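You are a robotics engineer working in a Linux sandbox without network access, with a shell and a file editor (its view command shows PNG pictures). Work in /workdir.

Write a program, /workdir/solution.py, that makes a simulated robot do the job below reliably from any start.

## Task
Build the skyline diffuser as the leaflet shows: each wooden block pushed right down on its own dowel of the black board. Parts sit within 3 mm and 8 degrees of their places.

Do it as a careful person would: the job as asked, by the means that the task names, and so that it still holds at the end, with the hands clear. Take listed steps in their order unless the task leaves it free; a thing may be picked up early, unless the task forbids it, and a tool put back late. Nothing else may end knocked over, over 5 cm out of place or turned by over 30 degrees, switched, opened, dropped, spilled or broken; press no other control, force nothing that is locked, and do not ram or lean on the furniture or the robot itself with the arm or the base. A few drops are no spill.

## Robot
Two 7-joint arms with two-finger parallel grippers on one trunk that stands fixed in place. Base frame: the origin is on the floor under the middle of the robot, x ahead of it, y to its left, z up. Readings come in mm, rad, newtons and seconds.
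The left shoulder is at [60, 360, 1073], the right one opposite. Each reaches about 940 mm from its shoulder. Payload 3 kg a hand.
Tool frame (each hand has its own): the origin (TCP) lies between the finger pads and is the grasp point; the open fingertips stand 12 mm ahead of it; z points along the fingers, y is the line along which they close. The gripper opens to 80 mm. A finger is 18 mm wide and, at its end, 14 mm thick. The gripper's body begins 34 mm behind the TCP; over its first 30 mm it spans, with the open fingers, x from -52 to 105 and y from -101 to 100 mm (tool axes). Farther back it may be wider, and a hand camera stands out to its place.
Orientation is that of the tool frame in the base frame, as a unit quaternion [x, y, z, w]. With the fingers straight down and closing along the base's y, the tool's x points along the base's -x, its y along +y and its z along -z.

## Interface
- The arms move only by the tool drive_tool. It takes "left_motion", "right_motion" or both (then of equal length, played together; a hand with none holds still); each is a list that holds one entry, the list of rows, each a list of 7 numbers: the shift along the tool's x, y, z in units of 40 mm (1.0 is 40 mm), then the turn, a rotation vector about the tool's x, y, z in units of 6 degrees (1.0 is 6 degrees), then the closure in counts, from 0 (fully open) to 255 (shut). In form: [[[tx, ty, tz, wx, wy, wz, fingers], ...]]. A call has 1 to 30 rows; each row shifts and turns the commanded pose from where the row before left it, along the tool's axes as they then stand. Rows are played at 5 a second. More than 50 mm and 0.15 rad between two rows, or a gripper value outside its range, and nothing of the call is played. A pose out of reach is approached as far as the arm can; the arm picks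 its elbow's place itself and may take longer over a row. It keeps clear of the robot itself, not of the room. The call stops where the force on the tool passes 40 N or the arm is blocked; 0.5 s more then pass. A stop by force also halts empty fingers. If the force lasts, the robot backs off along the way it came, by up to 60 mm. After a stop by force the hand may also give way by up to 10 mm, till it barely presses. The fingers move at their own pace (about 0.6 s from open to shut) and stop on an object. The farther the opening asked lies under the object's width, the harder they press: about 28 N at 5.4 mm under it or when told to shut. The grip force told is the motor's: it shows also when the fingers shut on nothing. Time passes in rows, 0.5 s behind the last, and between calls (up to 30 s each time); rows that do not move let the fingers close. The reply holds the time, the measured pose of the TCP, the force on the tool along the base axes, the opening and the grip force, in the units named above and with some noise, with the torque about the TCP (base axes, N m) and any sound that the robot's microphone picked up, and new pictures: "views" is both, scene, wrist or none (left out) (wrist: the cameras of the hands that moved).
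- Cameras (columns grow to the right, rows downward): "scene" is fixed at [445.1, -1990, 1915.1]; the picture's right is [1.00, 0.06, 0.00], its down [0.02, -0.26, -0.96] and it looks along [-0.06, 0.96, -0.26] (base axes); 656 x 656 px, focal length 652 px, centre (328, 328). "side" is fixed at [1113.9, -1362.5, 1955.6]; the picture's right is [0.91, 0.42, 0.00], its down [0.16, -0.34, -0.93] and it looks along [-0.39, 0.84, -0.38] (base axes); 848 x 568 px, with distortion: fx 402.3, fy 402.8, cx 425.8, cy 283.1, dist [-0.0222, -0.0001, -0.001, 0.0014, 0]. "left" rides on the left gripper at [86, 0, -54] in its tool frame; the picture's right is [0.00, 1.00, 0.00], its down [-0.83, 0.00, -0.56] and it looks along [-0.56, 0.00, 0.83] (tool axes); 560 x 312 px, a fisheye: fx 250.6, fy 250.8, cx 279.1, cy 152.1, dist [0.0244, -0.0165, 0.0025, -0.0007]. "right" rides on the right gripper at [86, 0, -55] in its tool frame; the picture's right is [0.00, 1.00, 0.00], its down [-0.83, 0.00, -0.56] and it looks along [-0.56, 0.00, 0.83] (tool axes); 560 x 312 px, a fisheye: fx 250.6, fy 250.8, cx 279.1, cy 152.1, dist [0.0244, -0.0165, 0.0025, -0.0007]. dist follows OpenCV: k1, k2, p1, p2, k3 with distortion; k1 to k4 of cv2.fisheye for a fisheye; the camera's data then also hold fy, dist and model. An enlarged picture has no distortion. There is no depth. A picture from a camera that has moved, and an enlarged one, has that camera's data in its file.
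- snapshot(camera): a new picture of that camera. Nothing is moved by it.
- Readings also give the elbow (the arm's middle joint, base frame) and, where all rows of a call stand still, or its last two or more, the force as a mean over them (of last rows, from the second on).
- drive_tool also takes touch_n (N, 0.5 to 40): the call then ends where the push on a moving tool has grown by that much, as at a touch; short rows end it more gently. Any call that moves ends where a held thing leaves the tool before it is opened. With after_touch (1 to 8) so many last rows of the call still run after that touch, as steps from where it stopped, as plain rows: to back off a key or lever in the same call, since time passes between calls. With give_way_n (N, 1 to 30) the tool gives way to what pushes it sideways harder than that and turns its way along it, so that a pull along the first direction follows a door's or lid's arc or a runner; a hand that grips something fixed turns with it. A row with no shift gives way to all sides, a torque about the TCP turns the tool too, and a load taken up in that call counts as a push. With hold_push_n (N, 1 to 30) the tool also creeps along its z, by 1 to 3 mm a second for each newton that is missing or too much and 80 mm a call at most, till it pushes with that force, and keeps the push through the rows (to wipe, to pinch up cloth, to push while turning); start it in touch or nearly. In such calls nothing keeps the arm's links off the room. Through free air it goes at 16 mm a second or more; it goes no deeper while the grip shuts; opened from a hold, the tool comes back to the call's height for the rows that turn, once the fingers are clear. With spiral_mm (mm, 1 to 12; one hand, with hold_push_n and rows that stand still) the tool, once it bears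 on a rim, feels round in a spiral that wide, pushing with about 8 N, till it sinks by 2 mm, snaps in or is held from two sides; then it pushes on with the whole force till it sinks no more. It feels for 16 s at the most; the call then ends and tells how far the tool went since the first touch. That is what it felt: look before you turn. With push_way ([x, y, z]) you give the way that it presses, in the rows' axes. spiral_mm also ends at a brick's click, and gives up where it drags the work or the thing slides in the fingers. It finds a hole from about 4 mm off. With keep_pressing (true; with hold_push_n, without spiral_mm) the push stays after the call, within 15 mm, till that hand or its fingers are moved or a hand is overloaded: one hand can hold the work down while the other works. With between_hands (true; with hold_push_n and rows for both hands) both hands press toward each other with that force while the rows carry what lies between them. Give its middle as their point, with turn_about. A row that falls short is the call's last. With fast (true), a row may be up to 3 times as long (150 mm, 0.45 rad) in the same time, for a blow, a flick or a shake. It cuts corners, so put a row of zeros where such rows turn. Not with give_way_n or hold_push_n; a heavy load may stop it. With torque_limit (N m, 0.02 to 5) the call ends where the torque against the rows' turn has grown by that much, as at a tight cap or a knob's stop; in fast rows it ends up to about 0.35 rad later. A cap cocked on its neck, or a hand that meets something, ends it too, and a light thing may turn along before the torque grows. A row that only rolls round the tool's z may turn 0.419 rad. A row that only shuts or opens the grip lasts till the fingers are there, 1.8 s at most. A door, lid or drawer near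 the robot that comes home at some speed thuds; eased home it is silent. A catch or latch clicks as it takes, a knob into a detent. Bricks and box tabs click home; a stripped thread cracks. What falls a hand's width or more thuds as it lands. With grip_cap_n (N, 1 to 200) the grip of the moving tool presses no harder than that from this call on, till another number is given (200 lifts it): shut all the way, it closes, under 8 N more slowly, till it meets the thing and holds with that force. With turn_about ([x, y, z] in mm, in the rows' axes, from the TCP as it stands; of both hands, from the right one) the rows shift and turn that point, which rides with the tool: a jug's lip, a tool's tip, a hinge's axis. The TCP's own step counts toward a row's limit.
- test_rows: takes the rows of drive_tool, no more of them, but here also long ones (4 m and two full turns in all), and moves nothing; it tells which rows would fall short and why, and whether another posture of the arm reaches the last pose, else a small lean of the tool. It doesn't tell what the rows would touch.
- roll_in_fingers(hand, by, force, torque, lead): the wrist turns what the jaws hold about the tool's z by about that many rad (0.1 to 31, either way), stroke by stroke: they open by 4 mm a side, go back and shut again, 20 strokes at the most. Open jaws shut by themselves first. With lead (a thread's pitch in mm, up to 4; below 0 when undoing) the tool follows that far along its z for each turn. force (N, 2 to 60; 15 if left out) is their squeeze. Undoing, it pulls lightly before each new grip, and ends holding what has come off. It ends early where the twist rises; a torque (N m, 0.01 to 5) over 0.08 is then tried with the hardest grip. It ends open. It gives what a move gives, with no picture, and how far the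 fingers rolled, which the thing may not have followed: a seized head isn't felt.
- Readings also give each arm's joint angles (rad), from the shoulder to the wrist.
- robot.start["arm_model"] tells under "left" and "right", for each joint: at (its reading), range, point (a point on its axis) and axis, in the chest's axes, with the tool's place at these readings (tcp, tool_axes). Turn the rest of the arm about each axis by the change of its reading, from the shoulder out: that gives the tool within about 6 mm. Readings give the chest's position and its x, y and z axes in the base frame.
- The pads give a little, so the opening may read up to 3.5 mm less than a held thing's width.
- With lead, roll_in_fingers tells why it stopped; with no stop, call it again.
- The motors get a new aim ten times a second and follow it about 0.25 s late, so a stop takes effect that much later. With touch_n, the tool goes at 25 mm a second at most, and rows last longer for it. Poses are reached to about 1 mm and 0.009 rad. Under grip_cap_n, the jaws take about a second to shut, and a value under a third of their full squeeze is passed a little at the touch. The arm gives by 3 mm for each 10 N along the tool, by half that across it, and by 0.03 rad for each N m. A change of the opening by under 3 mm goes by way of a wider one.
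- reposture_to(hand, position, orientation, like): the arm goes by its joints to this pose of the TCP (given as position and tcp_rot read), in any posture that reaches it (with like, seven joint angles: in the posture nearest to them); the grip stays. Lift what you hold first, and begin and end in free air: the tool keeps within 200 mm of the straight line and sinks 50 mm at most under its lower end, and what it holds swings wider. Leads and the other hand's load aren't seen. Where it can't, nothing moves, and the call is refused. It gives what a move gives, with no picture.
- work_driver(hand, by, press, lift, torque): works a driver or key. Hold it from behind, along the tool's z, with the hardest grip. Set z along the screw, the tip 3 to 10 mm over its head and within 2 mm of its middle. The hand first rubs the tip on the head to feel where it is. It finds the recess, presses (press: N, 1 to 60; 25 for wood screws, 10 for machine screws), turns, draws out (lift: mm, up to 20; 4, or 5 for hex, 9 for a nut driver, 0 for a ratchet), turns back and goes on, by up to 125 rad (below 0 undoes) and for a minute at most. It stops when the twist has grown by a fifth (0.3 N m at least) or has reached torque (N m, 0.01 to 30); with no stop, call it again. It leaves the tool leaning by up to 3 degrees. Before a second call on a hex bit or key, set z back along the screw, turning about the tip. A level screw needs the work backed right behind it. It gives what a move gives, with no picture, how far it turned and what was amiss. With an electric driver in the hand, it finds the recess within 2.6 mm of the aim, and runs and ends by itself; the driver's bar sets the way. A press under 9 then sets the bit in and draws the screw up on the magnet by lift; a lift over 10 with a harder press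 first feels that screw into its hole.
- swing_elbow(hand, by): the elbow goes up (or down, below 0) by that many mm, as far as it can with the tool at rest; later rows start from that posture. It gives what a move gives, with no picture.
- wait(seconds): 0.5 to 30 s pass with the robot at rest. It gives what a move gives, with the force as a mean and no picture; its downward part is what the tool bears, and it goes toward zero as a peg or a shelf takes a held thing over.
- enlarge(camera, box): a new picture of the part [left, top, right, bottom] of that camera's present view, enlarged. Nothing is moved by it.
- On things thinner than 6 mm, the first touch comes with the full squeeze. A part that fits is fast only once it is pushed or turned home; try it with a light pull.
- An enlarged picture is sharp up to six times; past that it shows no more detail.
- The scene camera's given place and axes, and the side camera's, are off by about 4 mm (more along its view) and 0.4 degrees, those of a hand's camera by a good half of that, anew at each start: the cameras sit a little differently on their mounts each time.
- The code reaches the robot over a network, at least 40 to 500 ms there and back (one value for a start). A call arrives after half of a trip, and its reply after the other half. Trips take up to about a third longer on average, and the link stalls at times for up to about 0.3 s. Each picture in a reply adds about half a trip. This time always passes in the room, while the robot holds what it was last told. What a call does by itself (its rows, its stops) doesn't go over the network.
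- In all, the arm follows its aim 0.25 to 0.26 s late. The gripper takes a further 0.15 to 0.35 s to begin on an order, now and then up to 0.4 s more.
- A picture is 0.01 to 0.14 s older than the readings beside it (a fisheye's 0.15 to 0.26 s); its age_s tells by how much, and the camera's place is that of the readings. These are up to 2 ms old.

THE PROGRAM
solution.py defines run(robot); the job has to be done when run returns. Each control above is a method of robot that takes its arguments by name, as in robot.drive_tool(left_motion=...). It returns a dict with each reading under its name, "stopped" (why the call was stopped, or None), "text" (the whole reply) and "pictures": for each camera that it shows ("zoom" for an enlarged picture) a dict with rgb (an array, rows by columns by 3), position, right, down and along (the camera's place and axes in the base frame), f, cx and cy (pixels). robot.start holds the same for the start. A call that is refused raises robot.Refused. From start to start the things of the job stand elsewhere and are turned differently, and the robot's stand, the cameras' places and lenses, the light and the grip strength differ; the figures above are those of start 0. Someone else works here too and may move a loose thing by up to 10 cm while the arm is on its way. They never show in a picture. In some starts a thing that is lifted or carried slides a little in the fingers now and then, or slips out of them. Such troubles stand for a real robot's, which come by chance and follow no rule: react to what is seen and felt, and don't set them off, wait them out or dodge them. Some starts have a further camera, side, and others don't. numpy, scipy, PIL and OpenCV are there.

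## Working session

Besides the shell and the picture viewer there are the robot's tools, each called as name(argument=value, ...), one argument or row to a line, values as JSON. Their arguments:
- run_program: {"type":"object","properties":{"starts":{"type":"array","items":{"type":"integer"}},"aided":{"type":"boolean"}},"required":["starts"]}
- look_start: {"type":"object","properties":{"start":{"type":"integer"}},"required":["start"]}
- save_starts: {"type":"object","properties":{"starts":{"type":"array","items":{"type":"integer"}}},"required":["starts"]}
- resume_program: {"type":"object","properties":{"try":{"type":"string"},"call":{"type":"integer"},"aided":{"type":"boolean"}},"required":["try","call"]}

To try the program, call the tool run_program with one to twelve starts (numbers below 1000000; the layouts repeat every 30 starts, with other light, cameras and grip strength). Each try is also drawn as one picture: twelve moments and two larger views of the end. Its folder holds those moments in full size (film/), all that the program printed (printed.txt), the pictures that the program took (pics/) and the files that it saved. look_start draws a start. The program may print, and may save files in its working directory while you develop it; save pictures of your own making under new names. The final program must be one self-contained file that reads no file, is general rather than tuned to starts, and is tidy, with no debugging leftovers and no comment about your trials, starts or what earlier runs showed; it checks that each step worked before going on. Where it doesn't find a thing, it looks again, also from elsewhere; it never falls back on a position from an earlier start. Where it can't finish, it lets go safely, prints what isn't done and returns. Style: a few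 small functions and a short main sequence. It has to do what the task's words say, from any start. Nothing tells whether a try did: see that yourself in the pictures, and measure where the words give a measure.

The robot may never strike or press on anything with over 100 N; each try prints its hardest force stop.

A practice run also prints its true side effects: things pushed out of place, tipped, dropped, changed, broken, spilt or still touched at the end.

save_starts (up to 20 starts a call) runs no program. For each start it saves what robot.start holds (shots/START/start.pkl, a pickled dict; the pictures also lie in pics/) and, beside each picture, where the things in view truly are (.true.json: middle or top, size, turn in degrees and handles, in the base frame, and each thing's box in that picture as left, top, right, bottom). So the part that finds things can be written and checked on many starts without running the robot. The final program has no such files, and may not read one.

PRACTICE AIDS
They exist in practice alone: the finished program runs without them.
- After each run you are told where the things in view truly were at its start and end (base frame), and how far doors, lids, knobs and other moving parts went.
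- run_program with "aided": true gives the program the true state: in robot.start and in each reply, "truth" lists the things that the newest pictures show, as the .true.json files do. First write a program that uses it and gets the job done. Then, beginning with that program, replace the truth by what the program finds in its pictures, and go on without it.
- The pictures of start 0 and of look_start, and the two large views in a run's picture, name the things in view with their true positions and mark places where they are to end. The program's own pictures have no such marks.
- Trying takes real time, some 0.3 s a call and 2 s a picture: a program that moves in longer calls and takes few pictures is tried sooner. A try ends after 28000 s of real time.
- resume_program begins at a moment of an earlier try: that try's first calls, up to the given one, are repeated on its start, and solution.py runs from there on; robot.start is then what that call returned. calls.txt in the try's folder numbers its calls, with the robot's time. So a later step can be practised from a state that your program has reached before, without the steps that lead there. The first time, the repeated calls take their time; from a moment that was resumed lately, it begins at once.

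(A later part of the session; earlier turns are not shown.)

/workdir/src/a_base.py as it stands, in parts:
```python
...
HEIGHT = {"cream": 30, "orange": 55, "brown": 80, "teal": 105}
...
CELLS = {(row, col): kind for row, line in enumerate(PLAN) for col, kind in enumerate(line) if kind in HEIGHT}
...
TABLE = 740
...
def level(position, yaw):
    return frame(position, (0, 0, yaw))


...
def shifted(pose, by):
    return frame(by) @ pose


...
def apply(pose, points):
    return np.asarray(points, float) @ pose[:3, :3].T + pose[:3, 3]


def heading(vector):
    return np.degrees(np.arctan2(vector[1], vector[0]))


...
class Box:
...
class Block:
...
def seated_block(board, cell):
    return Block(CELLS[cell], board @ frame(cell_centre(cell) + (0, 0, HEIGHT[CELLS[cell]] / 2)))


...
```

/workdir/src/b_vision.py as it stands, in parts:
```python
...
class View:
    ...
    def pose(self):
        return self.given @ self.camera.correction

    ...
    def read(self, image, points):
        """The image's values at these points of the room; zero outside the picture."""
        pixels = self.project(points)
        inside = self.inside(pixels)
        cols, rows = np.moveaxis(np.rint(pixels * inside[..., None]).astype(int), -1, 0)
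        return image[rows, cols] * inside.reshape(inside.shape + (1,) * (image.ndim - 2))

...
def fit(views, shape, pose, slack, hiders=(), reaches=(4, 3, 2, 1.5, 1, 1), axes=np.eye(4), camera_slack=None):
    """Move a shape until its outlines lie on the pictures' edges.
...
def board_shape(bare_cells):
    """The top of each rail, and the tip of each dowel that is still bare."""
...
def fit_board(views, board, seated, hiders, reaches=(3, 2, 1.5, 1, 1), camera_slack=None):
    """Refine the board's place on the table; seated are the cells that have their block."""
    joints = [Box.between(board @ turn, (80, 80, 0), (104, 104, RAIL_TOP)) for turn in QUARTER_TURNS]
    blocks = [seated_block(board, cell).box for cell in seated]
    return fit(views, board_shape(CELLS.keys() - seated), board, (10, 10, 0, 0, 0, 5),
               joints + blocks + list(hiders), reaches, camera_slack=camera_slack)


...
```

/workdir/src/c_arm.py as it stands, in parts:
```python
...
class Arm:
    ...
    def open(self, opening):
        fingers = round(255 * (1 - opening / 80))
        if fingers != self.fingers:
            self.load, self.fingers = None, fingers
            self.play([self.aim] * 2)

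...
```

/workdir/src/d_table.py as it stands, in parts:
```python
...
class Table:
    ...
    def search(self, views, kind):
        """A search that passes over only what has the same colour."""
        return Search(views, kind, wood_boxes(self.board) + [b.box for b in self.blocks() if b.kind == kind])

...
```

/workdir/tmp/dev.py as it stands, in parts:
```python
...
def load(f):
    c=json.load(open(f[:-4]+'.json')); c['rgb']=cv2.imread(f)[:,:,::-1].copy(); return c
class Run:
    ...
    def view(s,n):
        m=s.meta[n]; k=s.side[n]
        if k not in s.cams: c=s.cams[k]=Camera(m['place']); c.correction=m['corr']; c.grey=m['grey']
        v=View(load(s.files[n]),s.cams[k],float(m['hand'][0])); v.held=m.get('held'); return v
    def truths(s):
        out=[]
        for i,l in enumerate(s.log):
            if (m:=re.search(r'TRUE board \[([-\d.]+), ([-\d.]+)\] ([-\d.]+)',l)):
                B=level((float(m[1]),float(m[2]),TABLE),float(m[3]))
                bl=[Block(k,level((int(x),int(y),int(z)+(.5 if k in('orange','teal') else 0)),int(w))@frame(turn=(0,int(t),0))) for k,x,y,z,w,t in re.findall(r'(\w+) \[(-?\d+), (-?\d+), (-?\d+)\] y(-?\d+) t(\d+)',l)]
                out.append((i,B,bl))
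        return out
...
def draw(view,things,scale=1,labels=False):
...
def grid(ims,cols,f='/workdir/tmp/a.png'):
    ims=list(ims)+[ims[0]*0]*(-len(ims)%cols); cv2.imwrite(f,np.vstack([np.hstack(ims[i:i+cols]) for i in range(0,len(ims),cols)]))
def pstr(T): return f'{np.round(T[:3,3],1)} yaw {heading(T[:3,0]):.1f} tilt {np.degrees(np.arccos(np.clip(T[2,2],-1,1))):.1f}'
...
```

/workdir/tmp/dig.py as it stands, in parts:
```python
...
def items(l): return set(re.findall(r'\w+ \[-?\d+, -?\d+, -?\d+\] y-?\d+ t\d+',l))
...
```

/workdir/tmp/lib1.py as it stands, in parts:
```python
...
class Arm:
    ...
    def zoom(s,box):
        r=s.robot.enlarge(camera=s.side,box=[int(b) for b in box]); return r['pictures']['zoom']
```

View /workdir/tmp/a.png

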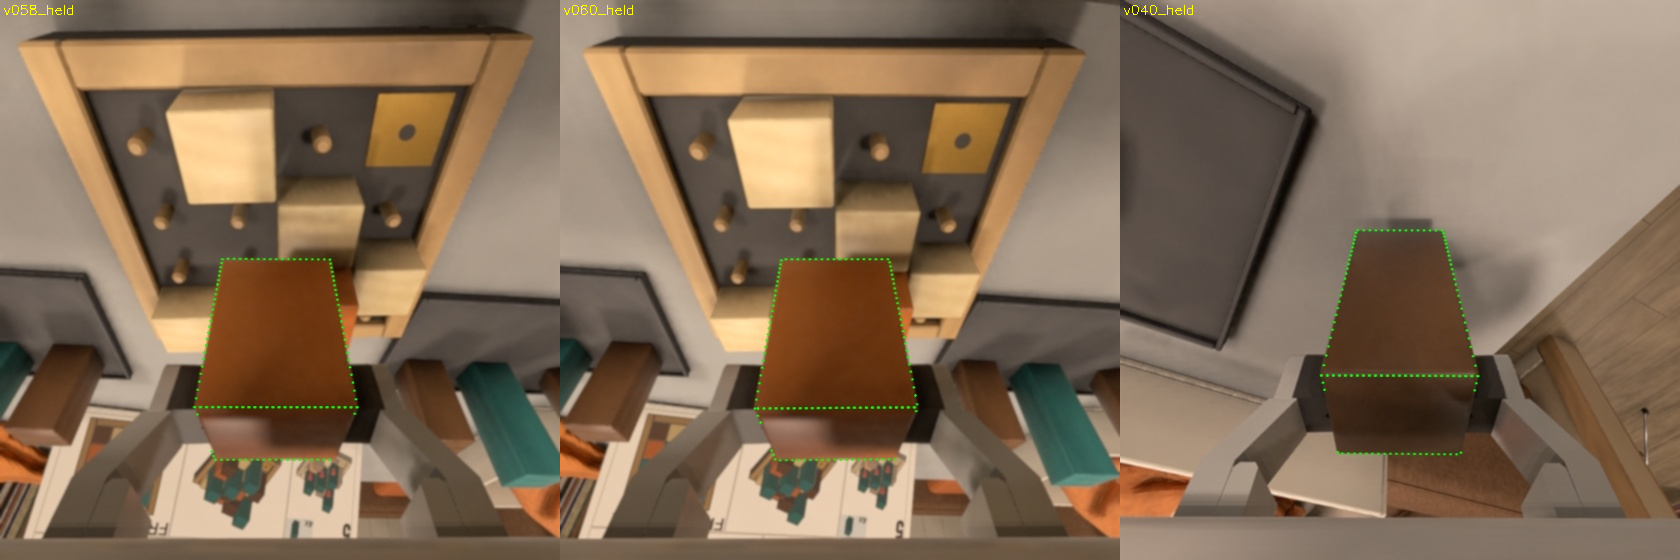

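```bash
cd /workdir && for s in 15 3 25 5 21 23 19; do echo "== $s $(grep CALIB runs/013_start$s/log.txt | tr '\n' ' ') $(grep -o 'TRUE board.*seated' runs/013_start$s/log.txt | tail -1)"; python3 - $s <<'E'
import sys,re
L=open(f'/workdir/runs/013_start{sys.argv[1]}/log.txt').read().split('\n')
out=[];h=[]
for i,l in enumerate(L):
    if l.startswith('  held'):
        v=[float(x) for x in re.findall(r'-?\d+\.\d*',l)]
        if max(map(abs,v[3:6]))>2 or max(map(abs,v[6:9]))>3 or v[9]<.8: h.append(f'{L[i-1].split()[2]} {v[3:6]} {v[7]} {v[9]}')
        if L[i+1].startswith('  board'):
            v=[float(x) for x in re.findall(r'-?\d+\.\d*',L[i+1])]
            out.append(f'{L[i-1].split()[2]}{L[i-1][-1]} {v[0]:.1f},{v[1]:.1f} s{v[5]:.2f}')
print(' | '.join(out)); print('HELD',' | '.join(h))
print('misses',sum("'touch_n': 8" in l for l in L))
E
done
```

```text
== 15 CALIB left [-1.2  1.  -3.9] [0.36, 0.14, 0.1] CALIB right [ 1.3 -0.2 -2.3] [0.12, -0.04, -0.1]  TRUE board [664.0, 120.0] 5.0 seated
#22l 663.7,118.5 s0.76 | #23l 663.1,119.0 s0.98 | #27r 663.7,121.2 s0.86 | #31r 664.1,121.8 s0.97 | #38l 663.5,119.6 s0.82 | #39l 663.4,120.1 s0.98 | #54l 662.3,119.4 s0.99 | #58r 661.6,120.2 s0.71 | #59r 660.6,120.5 s0.73 | #60r 660.5,120.5 s0.75 | #89r 664.5,120.6 s0.68 | #93r 664.7,120.0 s0.82 | #97l 663.1,119.2 s0.91 | #112l 663.3,119.8 s0.93 | #116l 663.2,119.7 s0.95 | #134r 663.2,120.5 s0.98 | #138r 664.0,121.3 s0.94 | #142l 664.0,120.9 s0.75 | #146r 663.3,122.1 s0.95 | #150r 665.1,120.5 s0.98
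HELD #35 [-0.4, 0.2, 4.5] 2.0 1.0 | #112 [0.5, 0.1, -0.6] 3.4 0.82 | #116 [1.2, 0.4, 3.8] -0.5 0.99
misses 40
== 3 CALIB left [ 3.3  1.4 -0.1] [-0.04, -0.05, -0.14] CALIB right [ 1.2  1.7 -4.6] [0.12, -0.04, 0.15]  TRUE board [665.0, 9.0] 7.0 seated
#22r 665.6,9.4 s1.00 | #97l 664.3,9.0 s1.00 | #101r 665.5,9.5 s0.99 | #108l 664.1,9.0 s0.98 | #112r 665.1,8.5 s1.00 | #116r 665.2,9.2 s0.97 | #120l 664.2,8.8 s1.00 | #124l 664.1,9.0 s0.92 | #147l 664.2,9.3 s0.79 | #151l 664.2,9.0 s0.95 | #155r 664.8,9.5 s0.99 | #159l 664.6,9.3 s0.97 | #163r 665.0,9.5 s0.92 | #167r 664.5,9.7 s0.93 | #171r 665.4,8.0 s0.98
HELD 
misses 16
== 25 CALIB left [ 1.8  1.  -1. ] [0.66, -0.11, -0.15] CALIB right [-2.7  0.6 -3.2] [0.29, 0.46, -0.59]  TRUE board [664.0, 114.0] 3.0 seated
#22l 665.3,113.3 s0.96 | #23l 663.9,113.2 s0.96 | #27r 662.8,115.1 s0.93 | #28r 662.8,113.7 s0.93 | #32l 663.9,112.8 s0.99 | #33l 664.3,113.2 s0.99 | #37r 662.8,114.8 s0.93 | #41l 663.8,113.4 s0.90 | #45r 662.6,114.8 s0.87 | #49r 664.8,114.3 s0.96 | #53l 663.6,113.0 s0.85 | #57l 663.5,112.0 s0.86 | #58l 663.5,114.0 s0.97 | #62l 664.0,114.0 s0.92 | #69r 665.4,114.2 s0.81 | #73r 663.3,116.0 s0.68 | #77l 665.1,115.3 s0.69 | #81r 664.0,114.8 s0.68 | #85r 665.1,114.7 s0.99
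HELD #23 [0.8, 0.0, 10.7] -0.4 1.0
misses 33
== 5 CALIB left [-1.8  0.8  3.4] [-0.01, 0.12, -0.01] CALIB right [-1.2 -0.9 -6.1] [0.4, 0.05, 0.07]  TRUE board [665.0, 32.0] 0.0 seated
#22l 666.1,32.8 s1.00 | #26r 664.7,31.9 s1.00 | #30l 665.5,31.9 s0.99 | #34r 664.6,31.8 s1.00 | #38r 664.5,31.2 s0.92 | #42l 665.6,31.9 s1.00 | #46r 664.2,32.0 s0.99 | #50l 665.6,32.0 s0.95 | #54l 665.9,32.4 s0.93 | #58l 665.9,32.1 s0.92 | #62r 664.2,31.5 s0.93 | #66l 665.9,32.8 s0.83 | #70r 663.9,32.0 s0.96 | #74r 663.7,31.7 s0.99 | #78r 664.3,31.6 s0.94
HELD #42 [0.2, 0.3, 2.2] -0.5 0.98
misses 18
== 21 CALIB left [-0.1  1.9  0.8] [-0.16, -0.52, 0.34] CALIB right [-1.6  3.  -0.7] [-0.01, 0.34, -0.21]  TRUE board [665.0, 55.0] -84.0 seated
#22l 664.9,53.4 s1.00 | #26r 664.5,54.4 s0.99 | #30r 664.1,54.6 s1.00 | #37l 664.2,53.0 s0.98 | #41r 664.0,54.4 s1.00 | #45r 664.4,54.2 s1.00 | #49l 664.8,53.5 s0.98 | #53l 664.1,53.8 s0.91 | #54l 664.1,53.5 s0.96 | #58l 664.9,53.4 s0.92 | #62l 665.1,53.9 s0.94 | #66r 664.0,54.1 s0.79 | #70l 664.7,53.8 s0.86 | #74r 663.0,54.4 s1.00 | #78r 663.7,54.4 s0.95 | #82r 664.9,54.6 s1.00
HELD 
misses 23
== 23 CALIB left [ 0.8  2.4 -3.8] [0.25, -0.24, 0.08] CALIB right [ 4.3 -1.2  4.1] [0.49, -0.24, 0.02]  TRUE board [665.0, -51.0] -2.0 seated
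#22r 664.8,-50.9 s1.00 | #26l 665.4,-50.4 s0.99 | #30r 664.4,-50.8 s0.97 | #37l 665.4,-50.7 s0.94 | #41r 664.2,-51.3 s0.99 | #45r 664.3,-51.0 s0.99 | #49l 665.0,-50.5 s0.90 | #53l 665.6,-50.9 s0.96 | #57r 664.2,-50.8 s0.96 | #61l 665.7,-50.7 s0.84 | #65l 664.9,-50.1 s0.98 | #69l 665.7,-50.1 s0.93 | #73r 663.9,-50.8 s0.97 | #77r 663.1,-51.0 s0.94 | #81r 664.0,-52.0 s1.00
HELD 
misses 16
== 19 CALIB left [-0.7  1.  -3. ] [-0.11, -0.13, -0.37] CALIB right [-0.2  0.6  2.9] [-0.1, 0.05, -0.18]  TRUE board [668.0, 104.0] 98.0 seated
#32l 669.1,104.7 s1.00 | #36r 668.6,104.5 s0.99 | #46r 668.6,104.5 s0.95 | #47r 667.7,104.3 s0.97 | #48r 668.1,104.4 s0.95 | #58r 668.3,104.1 s0.94 | #59r 667.4,104.2 s0.99 | #60r 668.1,104.0 s0.64 | #78r 667.4,104.5 s0.97 | #79r 667.4,104.1 s0.97 | #80r 667.7,104.2 s0.96 | #101r 667.4,103.6 s0.97 | #108l 668.1,103.8 s0.95 | #112l 668.4,103.3 s0.98 | #116l 668.4,103.8 s0.98 | #120r 667.7,104.1 s0.95 | #124l 668.8,103.8 s0.93 | #128l 668.7,103.5 s0.92 | #132l 668.8,103.6 s0.90 | #139r 668.3,103.7 s0.97 | #143l 668.6,103.5 s0.93 | #147r 668.3,103.9 s0.87 | #151r 667.9,104.3 s0.98 | #155r 668.4,103.3 s0.98
HELD #78 [1.6, 0.5, -3.6] -3.2 0.94 | #81 [-1.0, -0.4, 2.5] 5.8 0.94
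misses 47
```

```bash
cd /workdir && export OMP_NUM_THREADS=1 OPENBLAS_NUM_THREADS=1 && cat > tmp/t10.py <<'E'
exec(open('/workdir/tmp/dev.py').read())
R=Run('013_start15'); ims=[]
v=R.view(58); load_=Block(v.held[1],v.tool@v.held[3])
seated={(2,1),(0,3),(1,0),(3,2),(1,1)}
for B in (level((663.8,120.1,TABLE),5.1),level((660.5,120.5,TABLE),5.4)):
    hid=[load_.box]+[seated_block(B,c).box for c in seated]
    ims.append(draw(v,[(board_shape(CELLS.keys()-seated),B,hid)]+[(seated_block(B,c).shape,seated_block(B,c).pose,[load_.box]+[seated_block(B,d).box for d in seated if d!=c]) for c in seated],scale=1.6)[:680])
    print(fit_board([v],B,seated,[load_.box])[1], pstr(fit_board([v],B,seated,[load_.box])[0]))
grid(ims,2)
E
python3 tmp/t10.py
```

```text
0.9760869565217392 [664.5 120.2 740. ] yaw 5.4 tilt 0.0
0.723175965665236 [661.7 119.8 740. ] yaw 5.4 tilt 0.0
```

View /workdir/tmp/a.png

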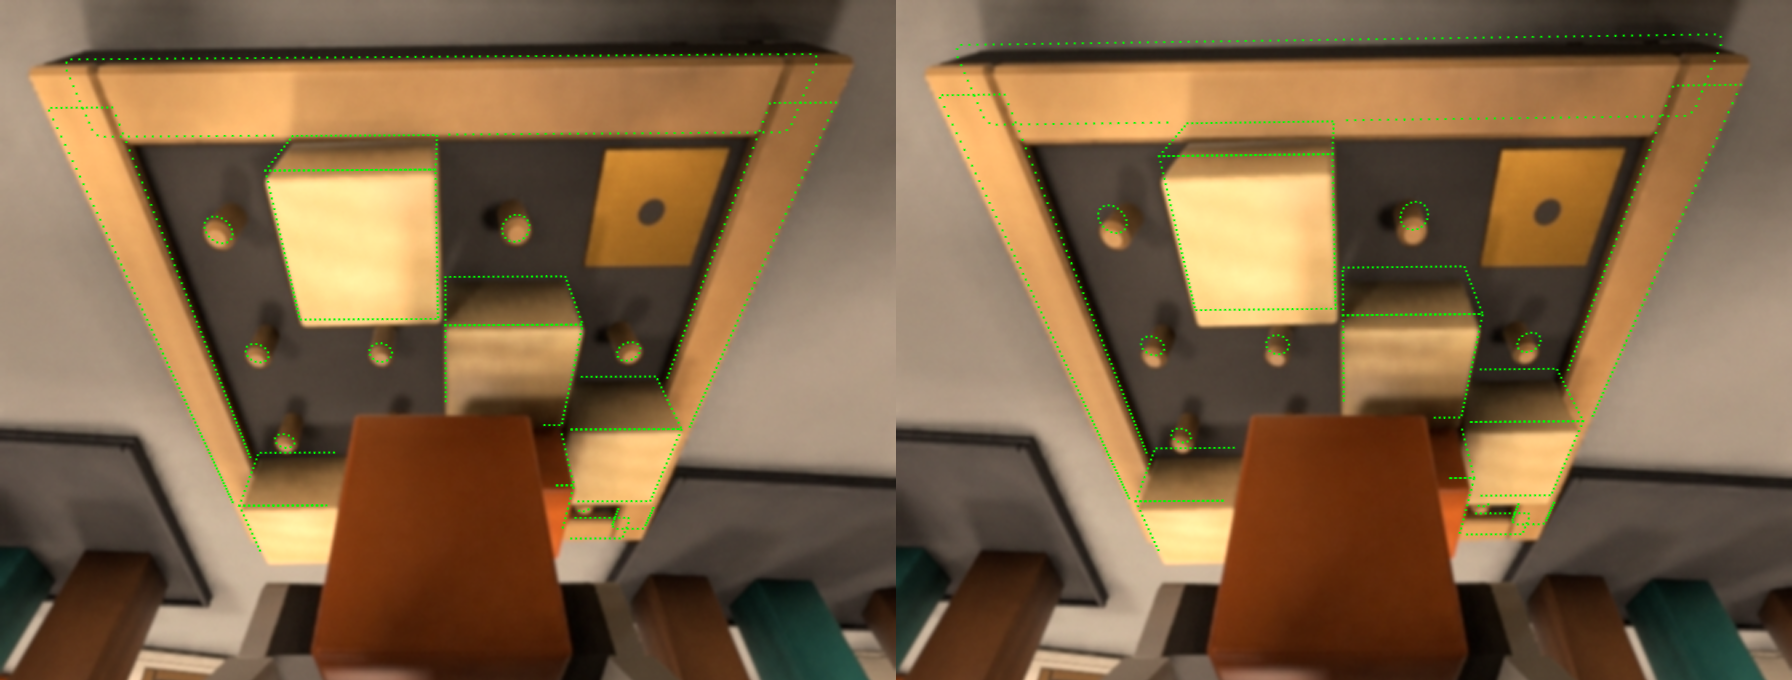

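```bash
cd /workdir && python3 -c "
import pickle
s=pickle.load(open('shots/3/start.pkl','rb'))
for k,v in s['arm_model']['left'].items(): print(k,v)
print(s['left_joint angles'], s['left_elbow'])
"; sed -n 526,541p runs/013_start3/log.txt | cut -c1-330; sed -n 325,332p runs/013_start19/log.txt | cut -c1-200; grep -h "test .*fall short" runs/013*/log.txt | sed 's/.*row [0-9]*: //' | cut -c1-40 | sort | uniq -c
```

```text
at [0.10769, -0.11921, 0.0754, 2.43805, 0.01222, 0.8224, 0.17383]
range [[-2.86234, 2.86234], [-1.72788, 1.72788], [-2.86234, 2.86234], [0.10472, 3.03687], [-2.86234, 2.86234], [-0.57596, 3.12414], [-3.64774, 2.07694]]
point [[60.0, 360.0, 0.0], [60.0, 360.0, 0.0], [22.7, 364.0, 313.8], [103.2, 349.1, 323.5], [435.4, 289.5, 122.7], [435.4, 289.5, 122.7], [522.1, 274.3, 15.7]]
axis [[0.0, 0.0, -1.0], [0.1075, 0.9942, 0.0], [0.1181, -0.0128, -0.9929], [0.1816, 0.9833, 0.009], [-0.7217, 0.1271, 0.6805], [0.1734, 0.9849, 0.0], [0.0001, 0.0, 1.0]]
slides [False, False, False, False, False, False, False]
tcp [522.1, 274.3, -84.3]
tool_axes [[-1.0, 0.0004, 0.0001], [0.0004, 1.0, 0.0], [-0.0001, 0.0, -1.0]]
[0.108, -0.119, 0.075, 2.438, 0.012, 0.822, 0.175] [102.6, 350.5, 1394.9]
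   c443 1077.4 l [799.0, 254.6, 943.5] F[0.1, -1.4, 0.0] w0.0 g16.9  STOP stopped in row 11 (left hand): the held thing left the tool; the commanded pose is now the ['heard: thud']
MISHAP a block slipped out of the fingers
  TRUE board [665.0, 9.0] 7.0 seated 8 worst 0.8 brown [847, 188, 785] y-91 t0; brown [847, -167, 785] y-90 t0; brown [849, 332, 785] y-91 t0; teal [847, -311, 797] y-90 t0; teal [847, -239, 797] y-90 t0; teal [848, 260, 797] y-91 t0; teal [847, -383, 797] y-90 t0
   c445 1079.8 l [799.9, 256.7, 942.8] F[0.8, -0.1, 0.4] w49.8 g0.0   
   c446 1081.2 l [800.2, 255.5, 959.6] F[-0.1, 0.3, 0.6] w49.8 g0.1   
   c447 1082.4 r [500.3, -382.1, 1041.4] F[0.2, 0.2, -0.4] w44.6 g0.1   
   c448 1084.2 l [800.1, 255.5, 959.5] F[-0.2, 0.3, -0.6] w80.0 g0.0   
   c449 1087.3 l [740.1, 102.1, 1061.6] F[0.2, -0.1, -0.2] w80.0 g0.1   ['left hand out of reach, approached as far as the arm can: row 11 (row 11: joint 1 at its end (1 is at the shoulder); short by 15.0 mm and 0.087 rad)']
   c450 1088.5 l [739.1, 100.8, 1063.0] F[-0.5, 0.4, 0.9] w80.0 g0.0   ['left hand out of reach, approached as far as the arm can: row 1 (row 1: joint 1 at its end (1 is at the shoulder); short by 11.0 mm and 0.052 rad)']
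MISHAP the left arm did not arrive: out of reach
  TRUE board [665.0, 9.0] 7.0 seated 8 worst 0.8 brown [847, 188, 785] y-91 t0; brown [847, -167, 785] y-90 t0; brown [849, 332, 785] y-91 t0; teal [847, -311, 797] y-90 t0; teal [847, -239, 797] y-90 t0; teal [848, 260, 797] y-91 t0; teal [847, -383, 797] y-90 t0
   c452 1090.3 l [739.2, 100.8, 1062.9] F[0.0, 0.4, 0.4] w80.0 g0.0   
   c453 1091.5 r [500.1, -381.8, 1041.5] F[0.5, 0.1, 0.9] w44.6 g0.2   
   c454 1092.6 l [738.1, 99.6, 1064.5] F[0.7, -0.1, -0.6] w80.0 g0.1   ['left hand out of reach, approached as far as the arm can: row 1 (row 1: joint 1 at its end (1 is at the shoulder); short by 10.0 mm and 0.052 rad)']
   c455 1093.8 l [737.8, 97.4, 1065.5] F[-0.3, -0.4, 0.2] w80.0 g0.1   ['left hand out of reach, approached as far as the arm can: row 1 (row 1: joint 1 at its end (1 is at the shoulder); short by 9.0 mm and 0.035 rad)']
MISHAP the left arm did not arrive: out of reach
   c272 look #61 r
  held [ 0.6 -0.  11.4] change [-0.1 -0.3  1.8] [-0.7  2.5  0.9] share 1.00
   c273 541.3 r [771.0, -212.0, 829.0] F[-0.3, 0.2, -0.3] w39.7 g21.8   
   c274 544.0 r [771.5, -212.6, 784.3] F[0.3, 0.1, -0.5] w39.7 g22.4 {'touch_n': 6}  
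   c275 546.0 r [772.0, -211.8, 772.8] F[-0.9, 0.4, 0.3] w39.7 g22.3 {'touch_n': 4} STOP stopped in row 6 (right hand): touch; the commanded pose now l 
   c276 547.5 r [772.1, -212.1, 772.9] F[0.0, 0.4, 0.2] w49.7 g0.0   
   c277 549.3 r [771.5, -210.3, 879.1] F[0.0, -0.8, 0.5] w49.7 g0.0   
   c278 551.0 r [770.8, -212.7, 960.6] F[-0.4, 0.5, -0.3] w49.7 g0.1   
      2 joint 1 at its end (1 is at the shoulder
```

```bash
cd /workdir && export OMP_NUM_THREADS=1 OPENBLAS_NUM_THREADS=1 && cat > tmp/t11.py <<'E'
exec(open('/workdir/tmp/dev.py').read())
# board fits from perturbed starts, with and without polarity
old=contrast
def signed(view, pixels, normals, offsets):
    offsets = np.r_[offsets[0] - 1, offsets[0] - 0.5, offsets, offsets[-1] + 0.5, offsets[-1] + 1]
    line = pixels[:, None] + normals[:, None] * offsets[:, None]
    tangents = (normals[:, ::-1] * (1, -1))[:, None]
    colours = np.mean([cv2.remap(view.rgb, (line + side * tangents).astype(np.float32), None, cv2.INTER_LINEAR, borderMode=cv2.BORDER_REPLICATE) for side in (-1.5, 0, 1.5)], axis=0)
    d=colours[:, 4:] - colours[:, :-4]
    return norm(d,axis=2)*((d/view.camera.grey)@(1,0,-1)<0)
rng=np.random.default_rng(0)
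for run in sys.argv[1:]:
    R=Run(run); B=R.truths()[-1][1]; res={'old':[], 'signed':[]}
    seated=set(); jobs=[]
    for i,l in enumerate(R.log):
        if (m:=re.match(r'  seated\? \((\d), (\d)\) True',l)): seated.add((int(m[1]),int(m[2])))
        if l.startswith('  held') and R.log[i+1].startswith('  board'): jobs.append((int(re.search(r'#(\d+)',R.log[i-1])[1]),set(seated)))
    for n,seated in jobs[::2]:
        v=R.view(n); ld=Block(v.held[1],v.tool@v.held[3])
        for off in ((0,0),(-3,1),(3,-1),(1,3)):
            for name,fn in (('old',old),('signed',signed)):
                contrast=fn; P,s=fit_board([v],shifted(B,(*off,0)),seated,[ld.box]); res[name].append((norm((P-B)[:2,3]),s))
    for k,r in res.items(): r=np.array(r); print(run,k,'err mean %.2f max %.2f n>2 %d/%d share mean %.2f min %.2f'%(r[:,0].mean(),r[:,0].max(),(r[:,0]>2).sum(),len(r),r[:,1].mean(),r[:,1].min()))
E
python3 tmp/t11.py 013_start15 013_start25 013_start3 & python3 tmp/t11.py 013_start21 013_start23 013_start19 013_start5; wait; python3 -c "
import json,glob
f=sorted(glob.glob('runs/012_start23/pics/*zoom.json'))[48]; d=json.load(open(f)); print(f,d['position'],d['along'])"
```

```text
013_start15 old err mean 1.71 max 5.89 n>2 12/40 share mean 0.79 min 0.39
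013_start15 signed err mean 1.53 max 4.38 n>2 9/40 share mean 0.83 min 0.52
013_start25 old err mean 1.39 max 5.76 n>2 6/40 share mean 0.86 min 0.65
013_start25 signed err mean 1.22 max 2.18 n>2 4/40 share mean 0.88 min 0.66
013_start3 old err mean 0.95 max 2.36 n>2 2/32 share mean 0.89 min 0.66
013_start3 signed err mean 0.80 max 2.31 n>2 1/32 share mean 0.92 min 0.69
013_start21 old err mean 1.43 max 2.14 n>2 4/32 share mean 0.90 min 0.69
013_start21 signed err mean 1.42 max 2.42 n>2 4/32 share mean 0.91 min 0.40
013_start23 old err mean 1.24 max 3.04 n>2 5/32 share mean 0.89 min 0.68
013_start23 signed err mean 1.15 max 3.04 n>2 5/32 share mean 0.91 min 0.68
013_start19 old err mean 1.22 max 3.63 n>2 9/48 share mean 0.88 min 0.74
013_start19 signed err mean 1.12 max 3.62 n>2 8/48 share mean 0.89 min 0.71
013_start5 old err mean 1.45 max 4.02 n>2 7/32 share mean 0.86 min 0.59
013_start5 signed err mean 1.19 max 4.01 n>2 4/32 share mean 0.88 min 0.57
runs/012_start23/pics/187_zoom.json [685.1, 143.6, 932.0] [0.5704, -0.0148, -0.8212]
```

```bash
cd /workdir && export OMP_NUM_THREADS=1 OPENBLAS_NUM_THREADS=1 && python3 - <<'E'
s=open('tmp/t11.py').read()
i=s.index('def signed'); j=s.index('rng=')
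s=s[:i]+'''def multi(v,B,seated,h,reaches,offs):
    found=[]
    for o in offs:
        found.append(fit_board([v],shifted(B,(*o,0)),seated,h,reaches))
        if found[-1][1]>.96: break
    return max(found,key=lambda p:p[1])
O5=((0,0),(3,0),(-3,0),(0,3),(0,-3)); O9=list(itertools.product((0,3,-3),repeat=2))
V={'wide':((6,5,4,3,2,1.5,1,1),O5[:1]),'m5':((3,2,1.5,1,1),O5),'m9':((3,2,1.5,1,1),O9),'m5w':((4,3,3,2,1.5,1,1),O5)}
'''+s[j:]
s=s.replace("res={'old':[], 'signed':[]}","res={k:[] for k in V}").replace("for name,fn in (('old',old),('signed',signed)):","for name,a in V.items():").replace("contrast=fn; P,s=fit_board([v],shifted(B,(*off,0)),seated,[ld.box]); res[name].append((norm((P-B)[:2,3]),s))","t0=time.time(); P,s=multi(v,shifted(B,(*off,0)),seated,[ld.box],*a); res[name].append((norm((P-B)[:2,3]),s,time.time()-t0))").replace("r[:,1].min()))","r[:,1].min()),'t %.2f'%r[:,2].mean())")
open('tmp/t11.py','w').write(s)
E
python3 tmp/t11.py 013_start15 013_start25 & python3 tmp/t11.py 013_start19 013_start5; wait
```

```text
013_start19 wide err mean 0.85 max 3.53 n>2 3/48 share mean 0.93 min 0.78 t 0.08
013_start19 m5 err mean 0.64 max 1.32 n>2 0/48 share mean 0.96 min 0.87 t 0.15
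013_start19 m9 err mean 0.64 max 1.32 n>2 0/48 share mean 0.96 min 0.87 t 0.25
013_start19 m5w err mean 0.64 max 1.32 n>2 0/48 share mean 0.96 min 0.89 t 0.20
013_start5 wide err mean 1.03 max 4.02 n>2 1/32 share mean 0.94 min 0.77 t 0.07
013_start5 m5 err mean 0.93 max 1.31 n>2 0/32 share mean 0.96 min 0.89 t 0.13
013_start5 m9 err mean 0.93 max 1.31 n>2 0/32 share mean 0.96 min 0.89 t 0.22
013_start5 m5w err mean 0.93 max 1.31 n>2 0/32 share mean 0.96 min 0.90 t 0.17
013_start15 wide err mean 1.27 max 2.26 n>2 4/40 share mean 0.87 min 0.66 t 0.07
013_start15 m5 err mean 1.33 max 2.31 n>2 6/40 share mean 0.89 min 0.69 t 0.18
013_start15 m9 err mean 1.30 max 2.31 n>2 5/40 share mean 0.89 min 0.69 t 0.32
013_start15 m5w err mean 1.27 max 2.24 n>2 4/40 share mean 0.89 min 0.67 t 0.25
013_start25 wide err mean 1.43 max 8.72 n>2 3/40 share mean 0.93 min 0.74 t 0.07
013_start25 m5 err mean 1.21 max 2.15 n>2 1/40 share mean 0.94 min 0.82 t 0.16
013_start25 m9 err mean 1.21 max 2.12 n>2 1/40 share mean 0.94 min 0.82 t 0.26
013_start25 m5w err mean 1.22 max 1.99 n>2 0/40 share mean 0.95 min 0.85 t 0.19
```

```bash
cd /workdir && export OMP_NUM_THREADS=1 OPENBLAS_NUM_THREADS=1 && cat > tmp/t12.py <<'E'
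exec(open('/workdir/tmp/dev.py').read())
allr=[]
for run in sys.argv[1:]:
    R=Run(run); true=R.truths()[0][2]; rows=[]
    for n,m in enumerate(R.meta[:-1]):
        h=m.get('held'); h2=R.meta[n+1].get('held')
        if h and h2 and h[0]=='close' and h2[0]=='held':
            t=min((b for b in true if b.kind==h[1]),key=lambda b:norm((b.pose-h[2])[:3,3]))
            if norm((t.pose-h[2])[:3,3])>4: continue
            v=R.view(n); w=R.view(n+1); hid=[Box(*x) for x in h[3]]; b=Block(h[1],h[2])
            xa=v.tool[:3,1]; xa=np.array([xa[1],-xa[0],0])  # horizontal, across the jaws
            flat=level((*h[2][:2,3],t.pose[2,3]),heading(h[2][:3,0]))
            P,s=fit([v],b.shape,flat,(3,3,0,0,0,4),hid)
            free=v.tool@h2[3]
            ld=inv(v.tool)@P; ld[1,3]=0
            ax=level(w.tool[:3,3],heading(w.tool[:3,1])-90)
            Q,s2=fit([w],b.shape,w.tool@ld,(0,.7,5,1,0,1),(),(3,2,1.5,1,.7),ax)
            Q=v.tool@inv(w.tool)@Q
            foot=lambda T:(apply(T,(0,0,-HEIGHT[h[1]]/2))-apply(t.pose,(0,0,-HEIGHT[h[1]]/2)))
            ya=v.tool[:3,1]
            rows.append((foot(free)@xa,foot(free)@ya,foot(free)[2],foot(Q)@xa,foot(Q)@ya,foot(Q)[2],s,s2))
    rows=np.array(rows); allr.append(rows)
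    print(run,len(rows),'free x',rows[:,0],'\n   fixed x',rows[:,3],'\n   fixed z',rows[:,5],'\n   share',(rows[:,7]*100).astype(int))
a=np.vstack(allr); print(np.round(np.sqrt((a**2).mean(0)),2).tolist())
E
python3 tmp/t12.py 013_start15 013_start25 013_start3 013_start21 013_start23 013_start19 013_start5
```

```text
013_start15 14 free x [ 0.2  0.2  1.3 -1.  -0.6 -0.   0.8  0.6 -4.1  0.9  0.7 -0.3  0.2  0.6] 
   fixed x [ 0.7  0.6  1.4  1.   2.7  1.1  4.9  1.2 -1.8  2.   1.   0.6  4.6  0.7] 
   fixed z [ 0.3  1.  -0.3 -2.5 -0.2  0.8 -0.1  1.   0.2 -3.2  2.7  1.3 -0.3  1.4] 
   share [100  96  90  73  87  99  55  97  74  82  98  96  58  96]
013_start25 15 free x [ 1.2 -0.1  1.6  0.5  1.1 -0.3 -0.7  1.4  1.8  0.9 -0.4 -1.1  0.4 -0.9 -1. ] 
   fixed x [ 2.3  1.5  2.2  1.3  2.3  0.6 -0.5  2.5  3.1  2.1  0.1  0.2  1.5  0.8  1.7] 
   fixed z [-0.   0.7  0.3 -0.4  0.5  0.5  1.2 -0.1 -0.   0.1  0.9  1.2  1.4  1.   0.3] 
   share [100  99 100  99  99  94 100 100  99  99 100  95  93  99  88]
013_start3 14 free x [ 1.1  0.6 -0.5 -0.7  0.5  0.3 -0.3  0.5 -0.8  0.1 -0.1  0.4  0.8 -0.3] 
   fixed x [2.1 0.7 0.3 0.4 3.5 3.5 0.8 0.8 0.  1.8 0.1 2.4 2.1 0.9] 
   fixed z [-0.1  0.2  0.  -0.5  0.1 -0.1  0.2  0.3 -0.   0.2  0.4  0.3  0.2  0.9] 
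   share [ 99 100  99 100  80  78 100  99 100  99  95  81  93  98]
013_start21 15 free x [ 1.3 -0.6  0.7  1.5  1.2 -0.2 -0.3  0.4  0.2  1.2 -0.1  0.5 -0.1  0.3 -0.2] 
   fixed x [ 1.6 -0.6  0.3  1.2  2.4  2.2  0.5  1.5  0.4  1.7  0.6  1.2 -0.1 -0.3 -0.5] 
   fixed z [-0.3  1.   0.4 -0.  -0.3 -0.1  0.7 -0.2  0.3 -0.1  0.2  0.4  0.6  0.5  1.1] 
   share [ 99  88  99  99  99  77 100  96 100  99 100  98  98  99  99]
013_start23 14 free x [ 0.5  1.   1.5  1.6  0.6 -0.2  1.5  0.7  0.2  0.7  1.6  0.2  0.6  0. ] 
   fixed x [1.7 2.3 2.1 2.7 4.1 0.1 3.4 0.5 1.4 2.1 1.8 0.1 0.  0.4] 
   fixed z [-0.3 -0.6  0.5 -0.3 -0.4  1.4 -0.2  1.1 -0.2  0.4  0.6  0.6  0.1  0.3] 
   share [ 98  81  98  92  68 100  72  99  98  94  94  99  97  98]
013_start19 18 free x [ 0.6  0.4  1.4  0.5 -0.9 -0.9 -1.2 -0.2  1.3  1.6  1.9  1.7 -0.  -0.4 -0.1  1.1  0.5 -0.9] 
   fixed x [ 1.   0.2  1.8  1.8  1.7  2.2  1.9  0.5  0.5  1.3  1.5  1.9 -0.6 -0.  -0.2  3.5  1.   3.1] 
   fixed z [ 0.3  0.1 -0.2 -1.1  0.2  0.2  0.3  0.1  1.5  0.2  0.1 -0.5  0.2  0.3  0.8 -0.3  0.1 -0.5] 
   share [ 97 100 100  96  93  82  91 100  97  88  99  96  99  96 100  79  88  78]
013_start5 15 free x [ 0.9  0.5  1.2  0.8 -0.5  1.7 -0.5  1.1  0.7  1.3 -0.9  1.5  0.  -0.4 -0.6] 
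   fixed x [2.4 0.6 2.6 1.6 3.  1.7 3.4 1.8 2.  1.7 0.1 1.5 2.9 1.3 0.8] 
   fixed z [ 0.8 -0.1 -0.4 -0.  -0.3 -2.   0.1  0.2 -0.5  0.2  0.6  0.6  1.   0.2  0.4] 
   share [ 97  99  99 100  83  99  79  98  99  99  99  87  84  94  98]
[0.96, 1.39, 1.02, 1.83, 1.37, 0.77, 0.94, 0.94]
```

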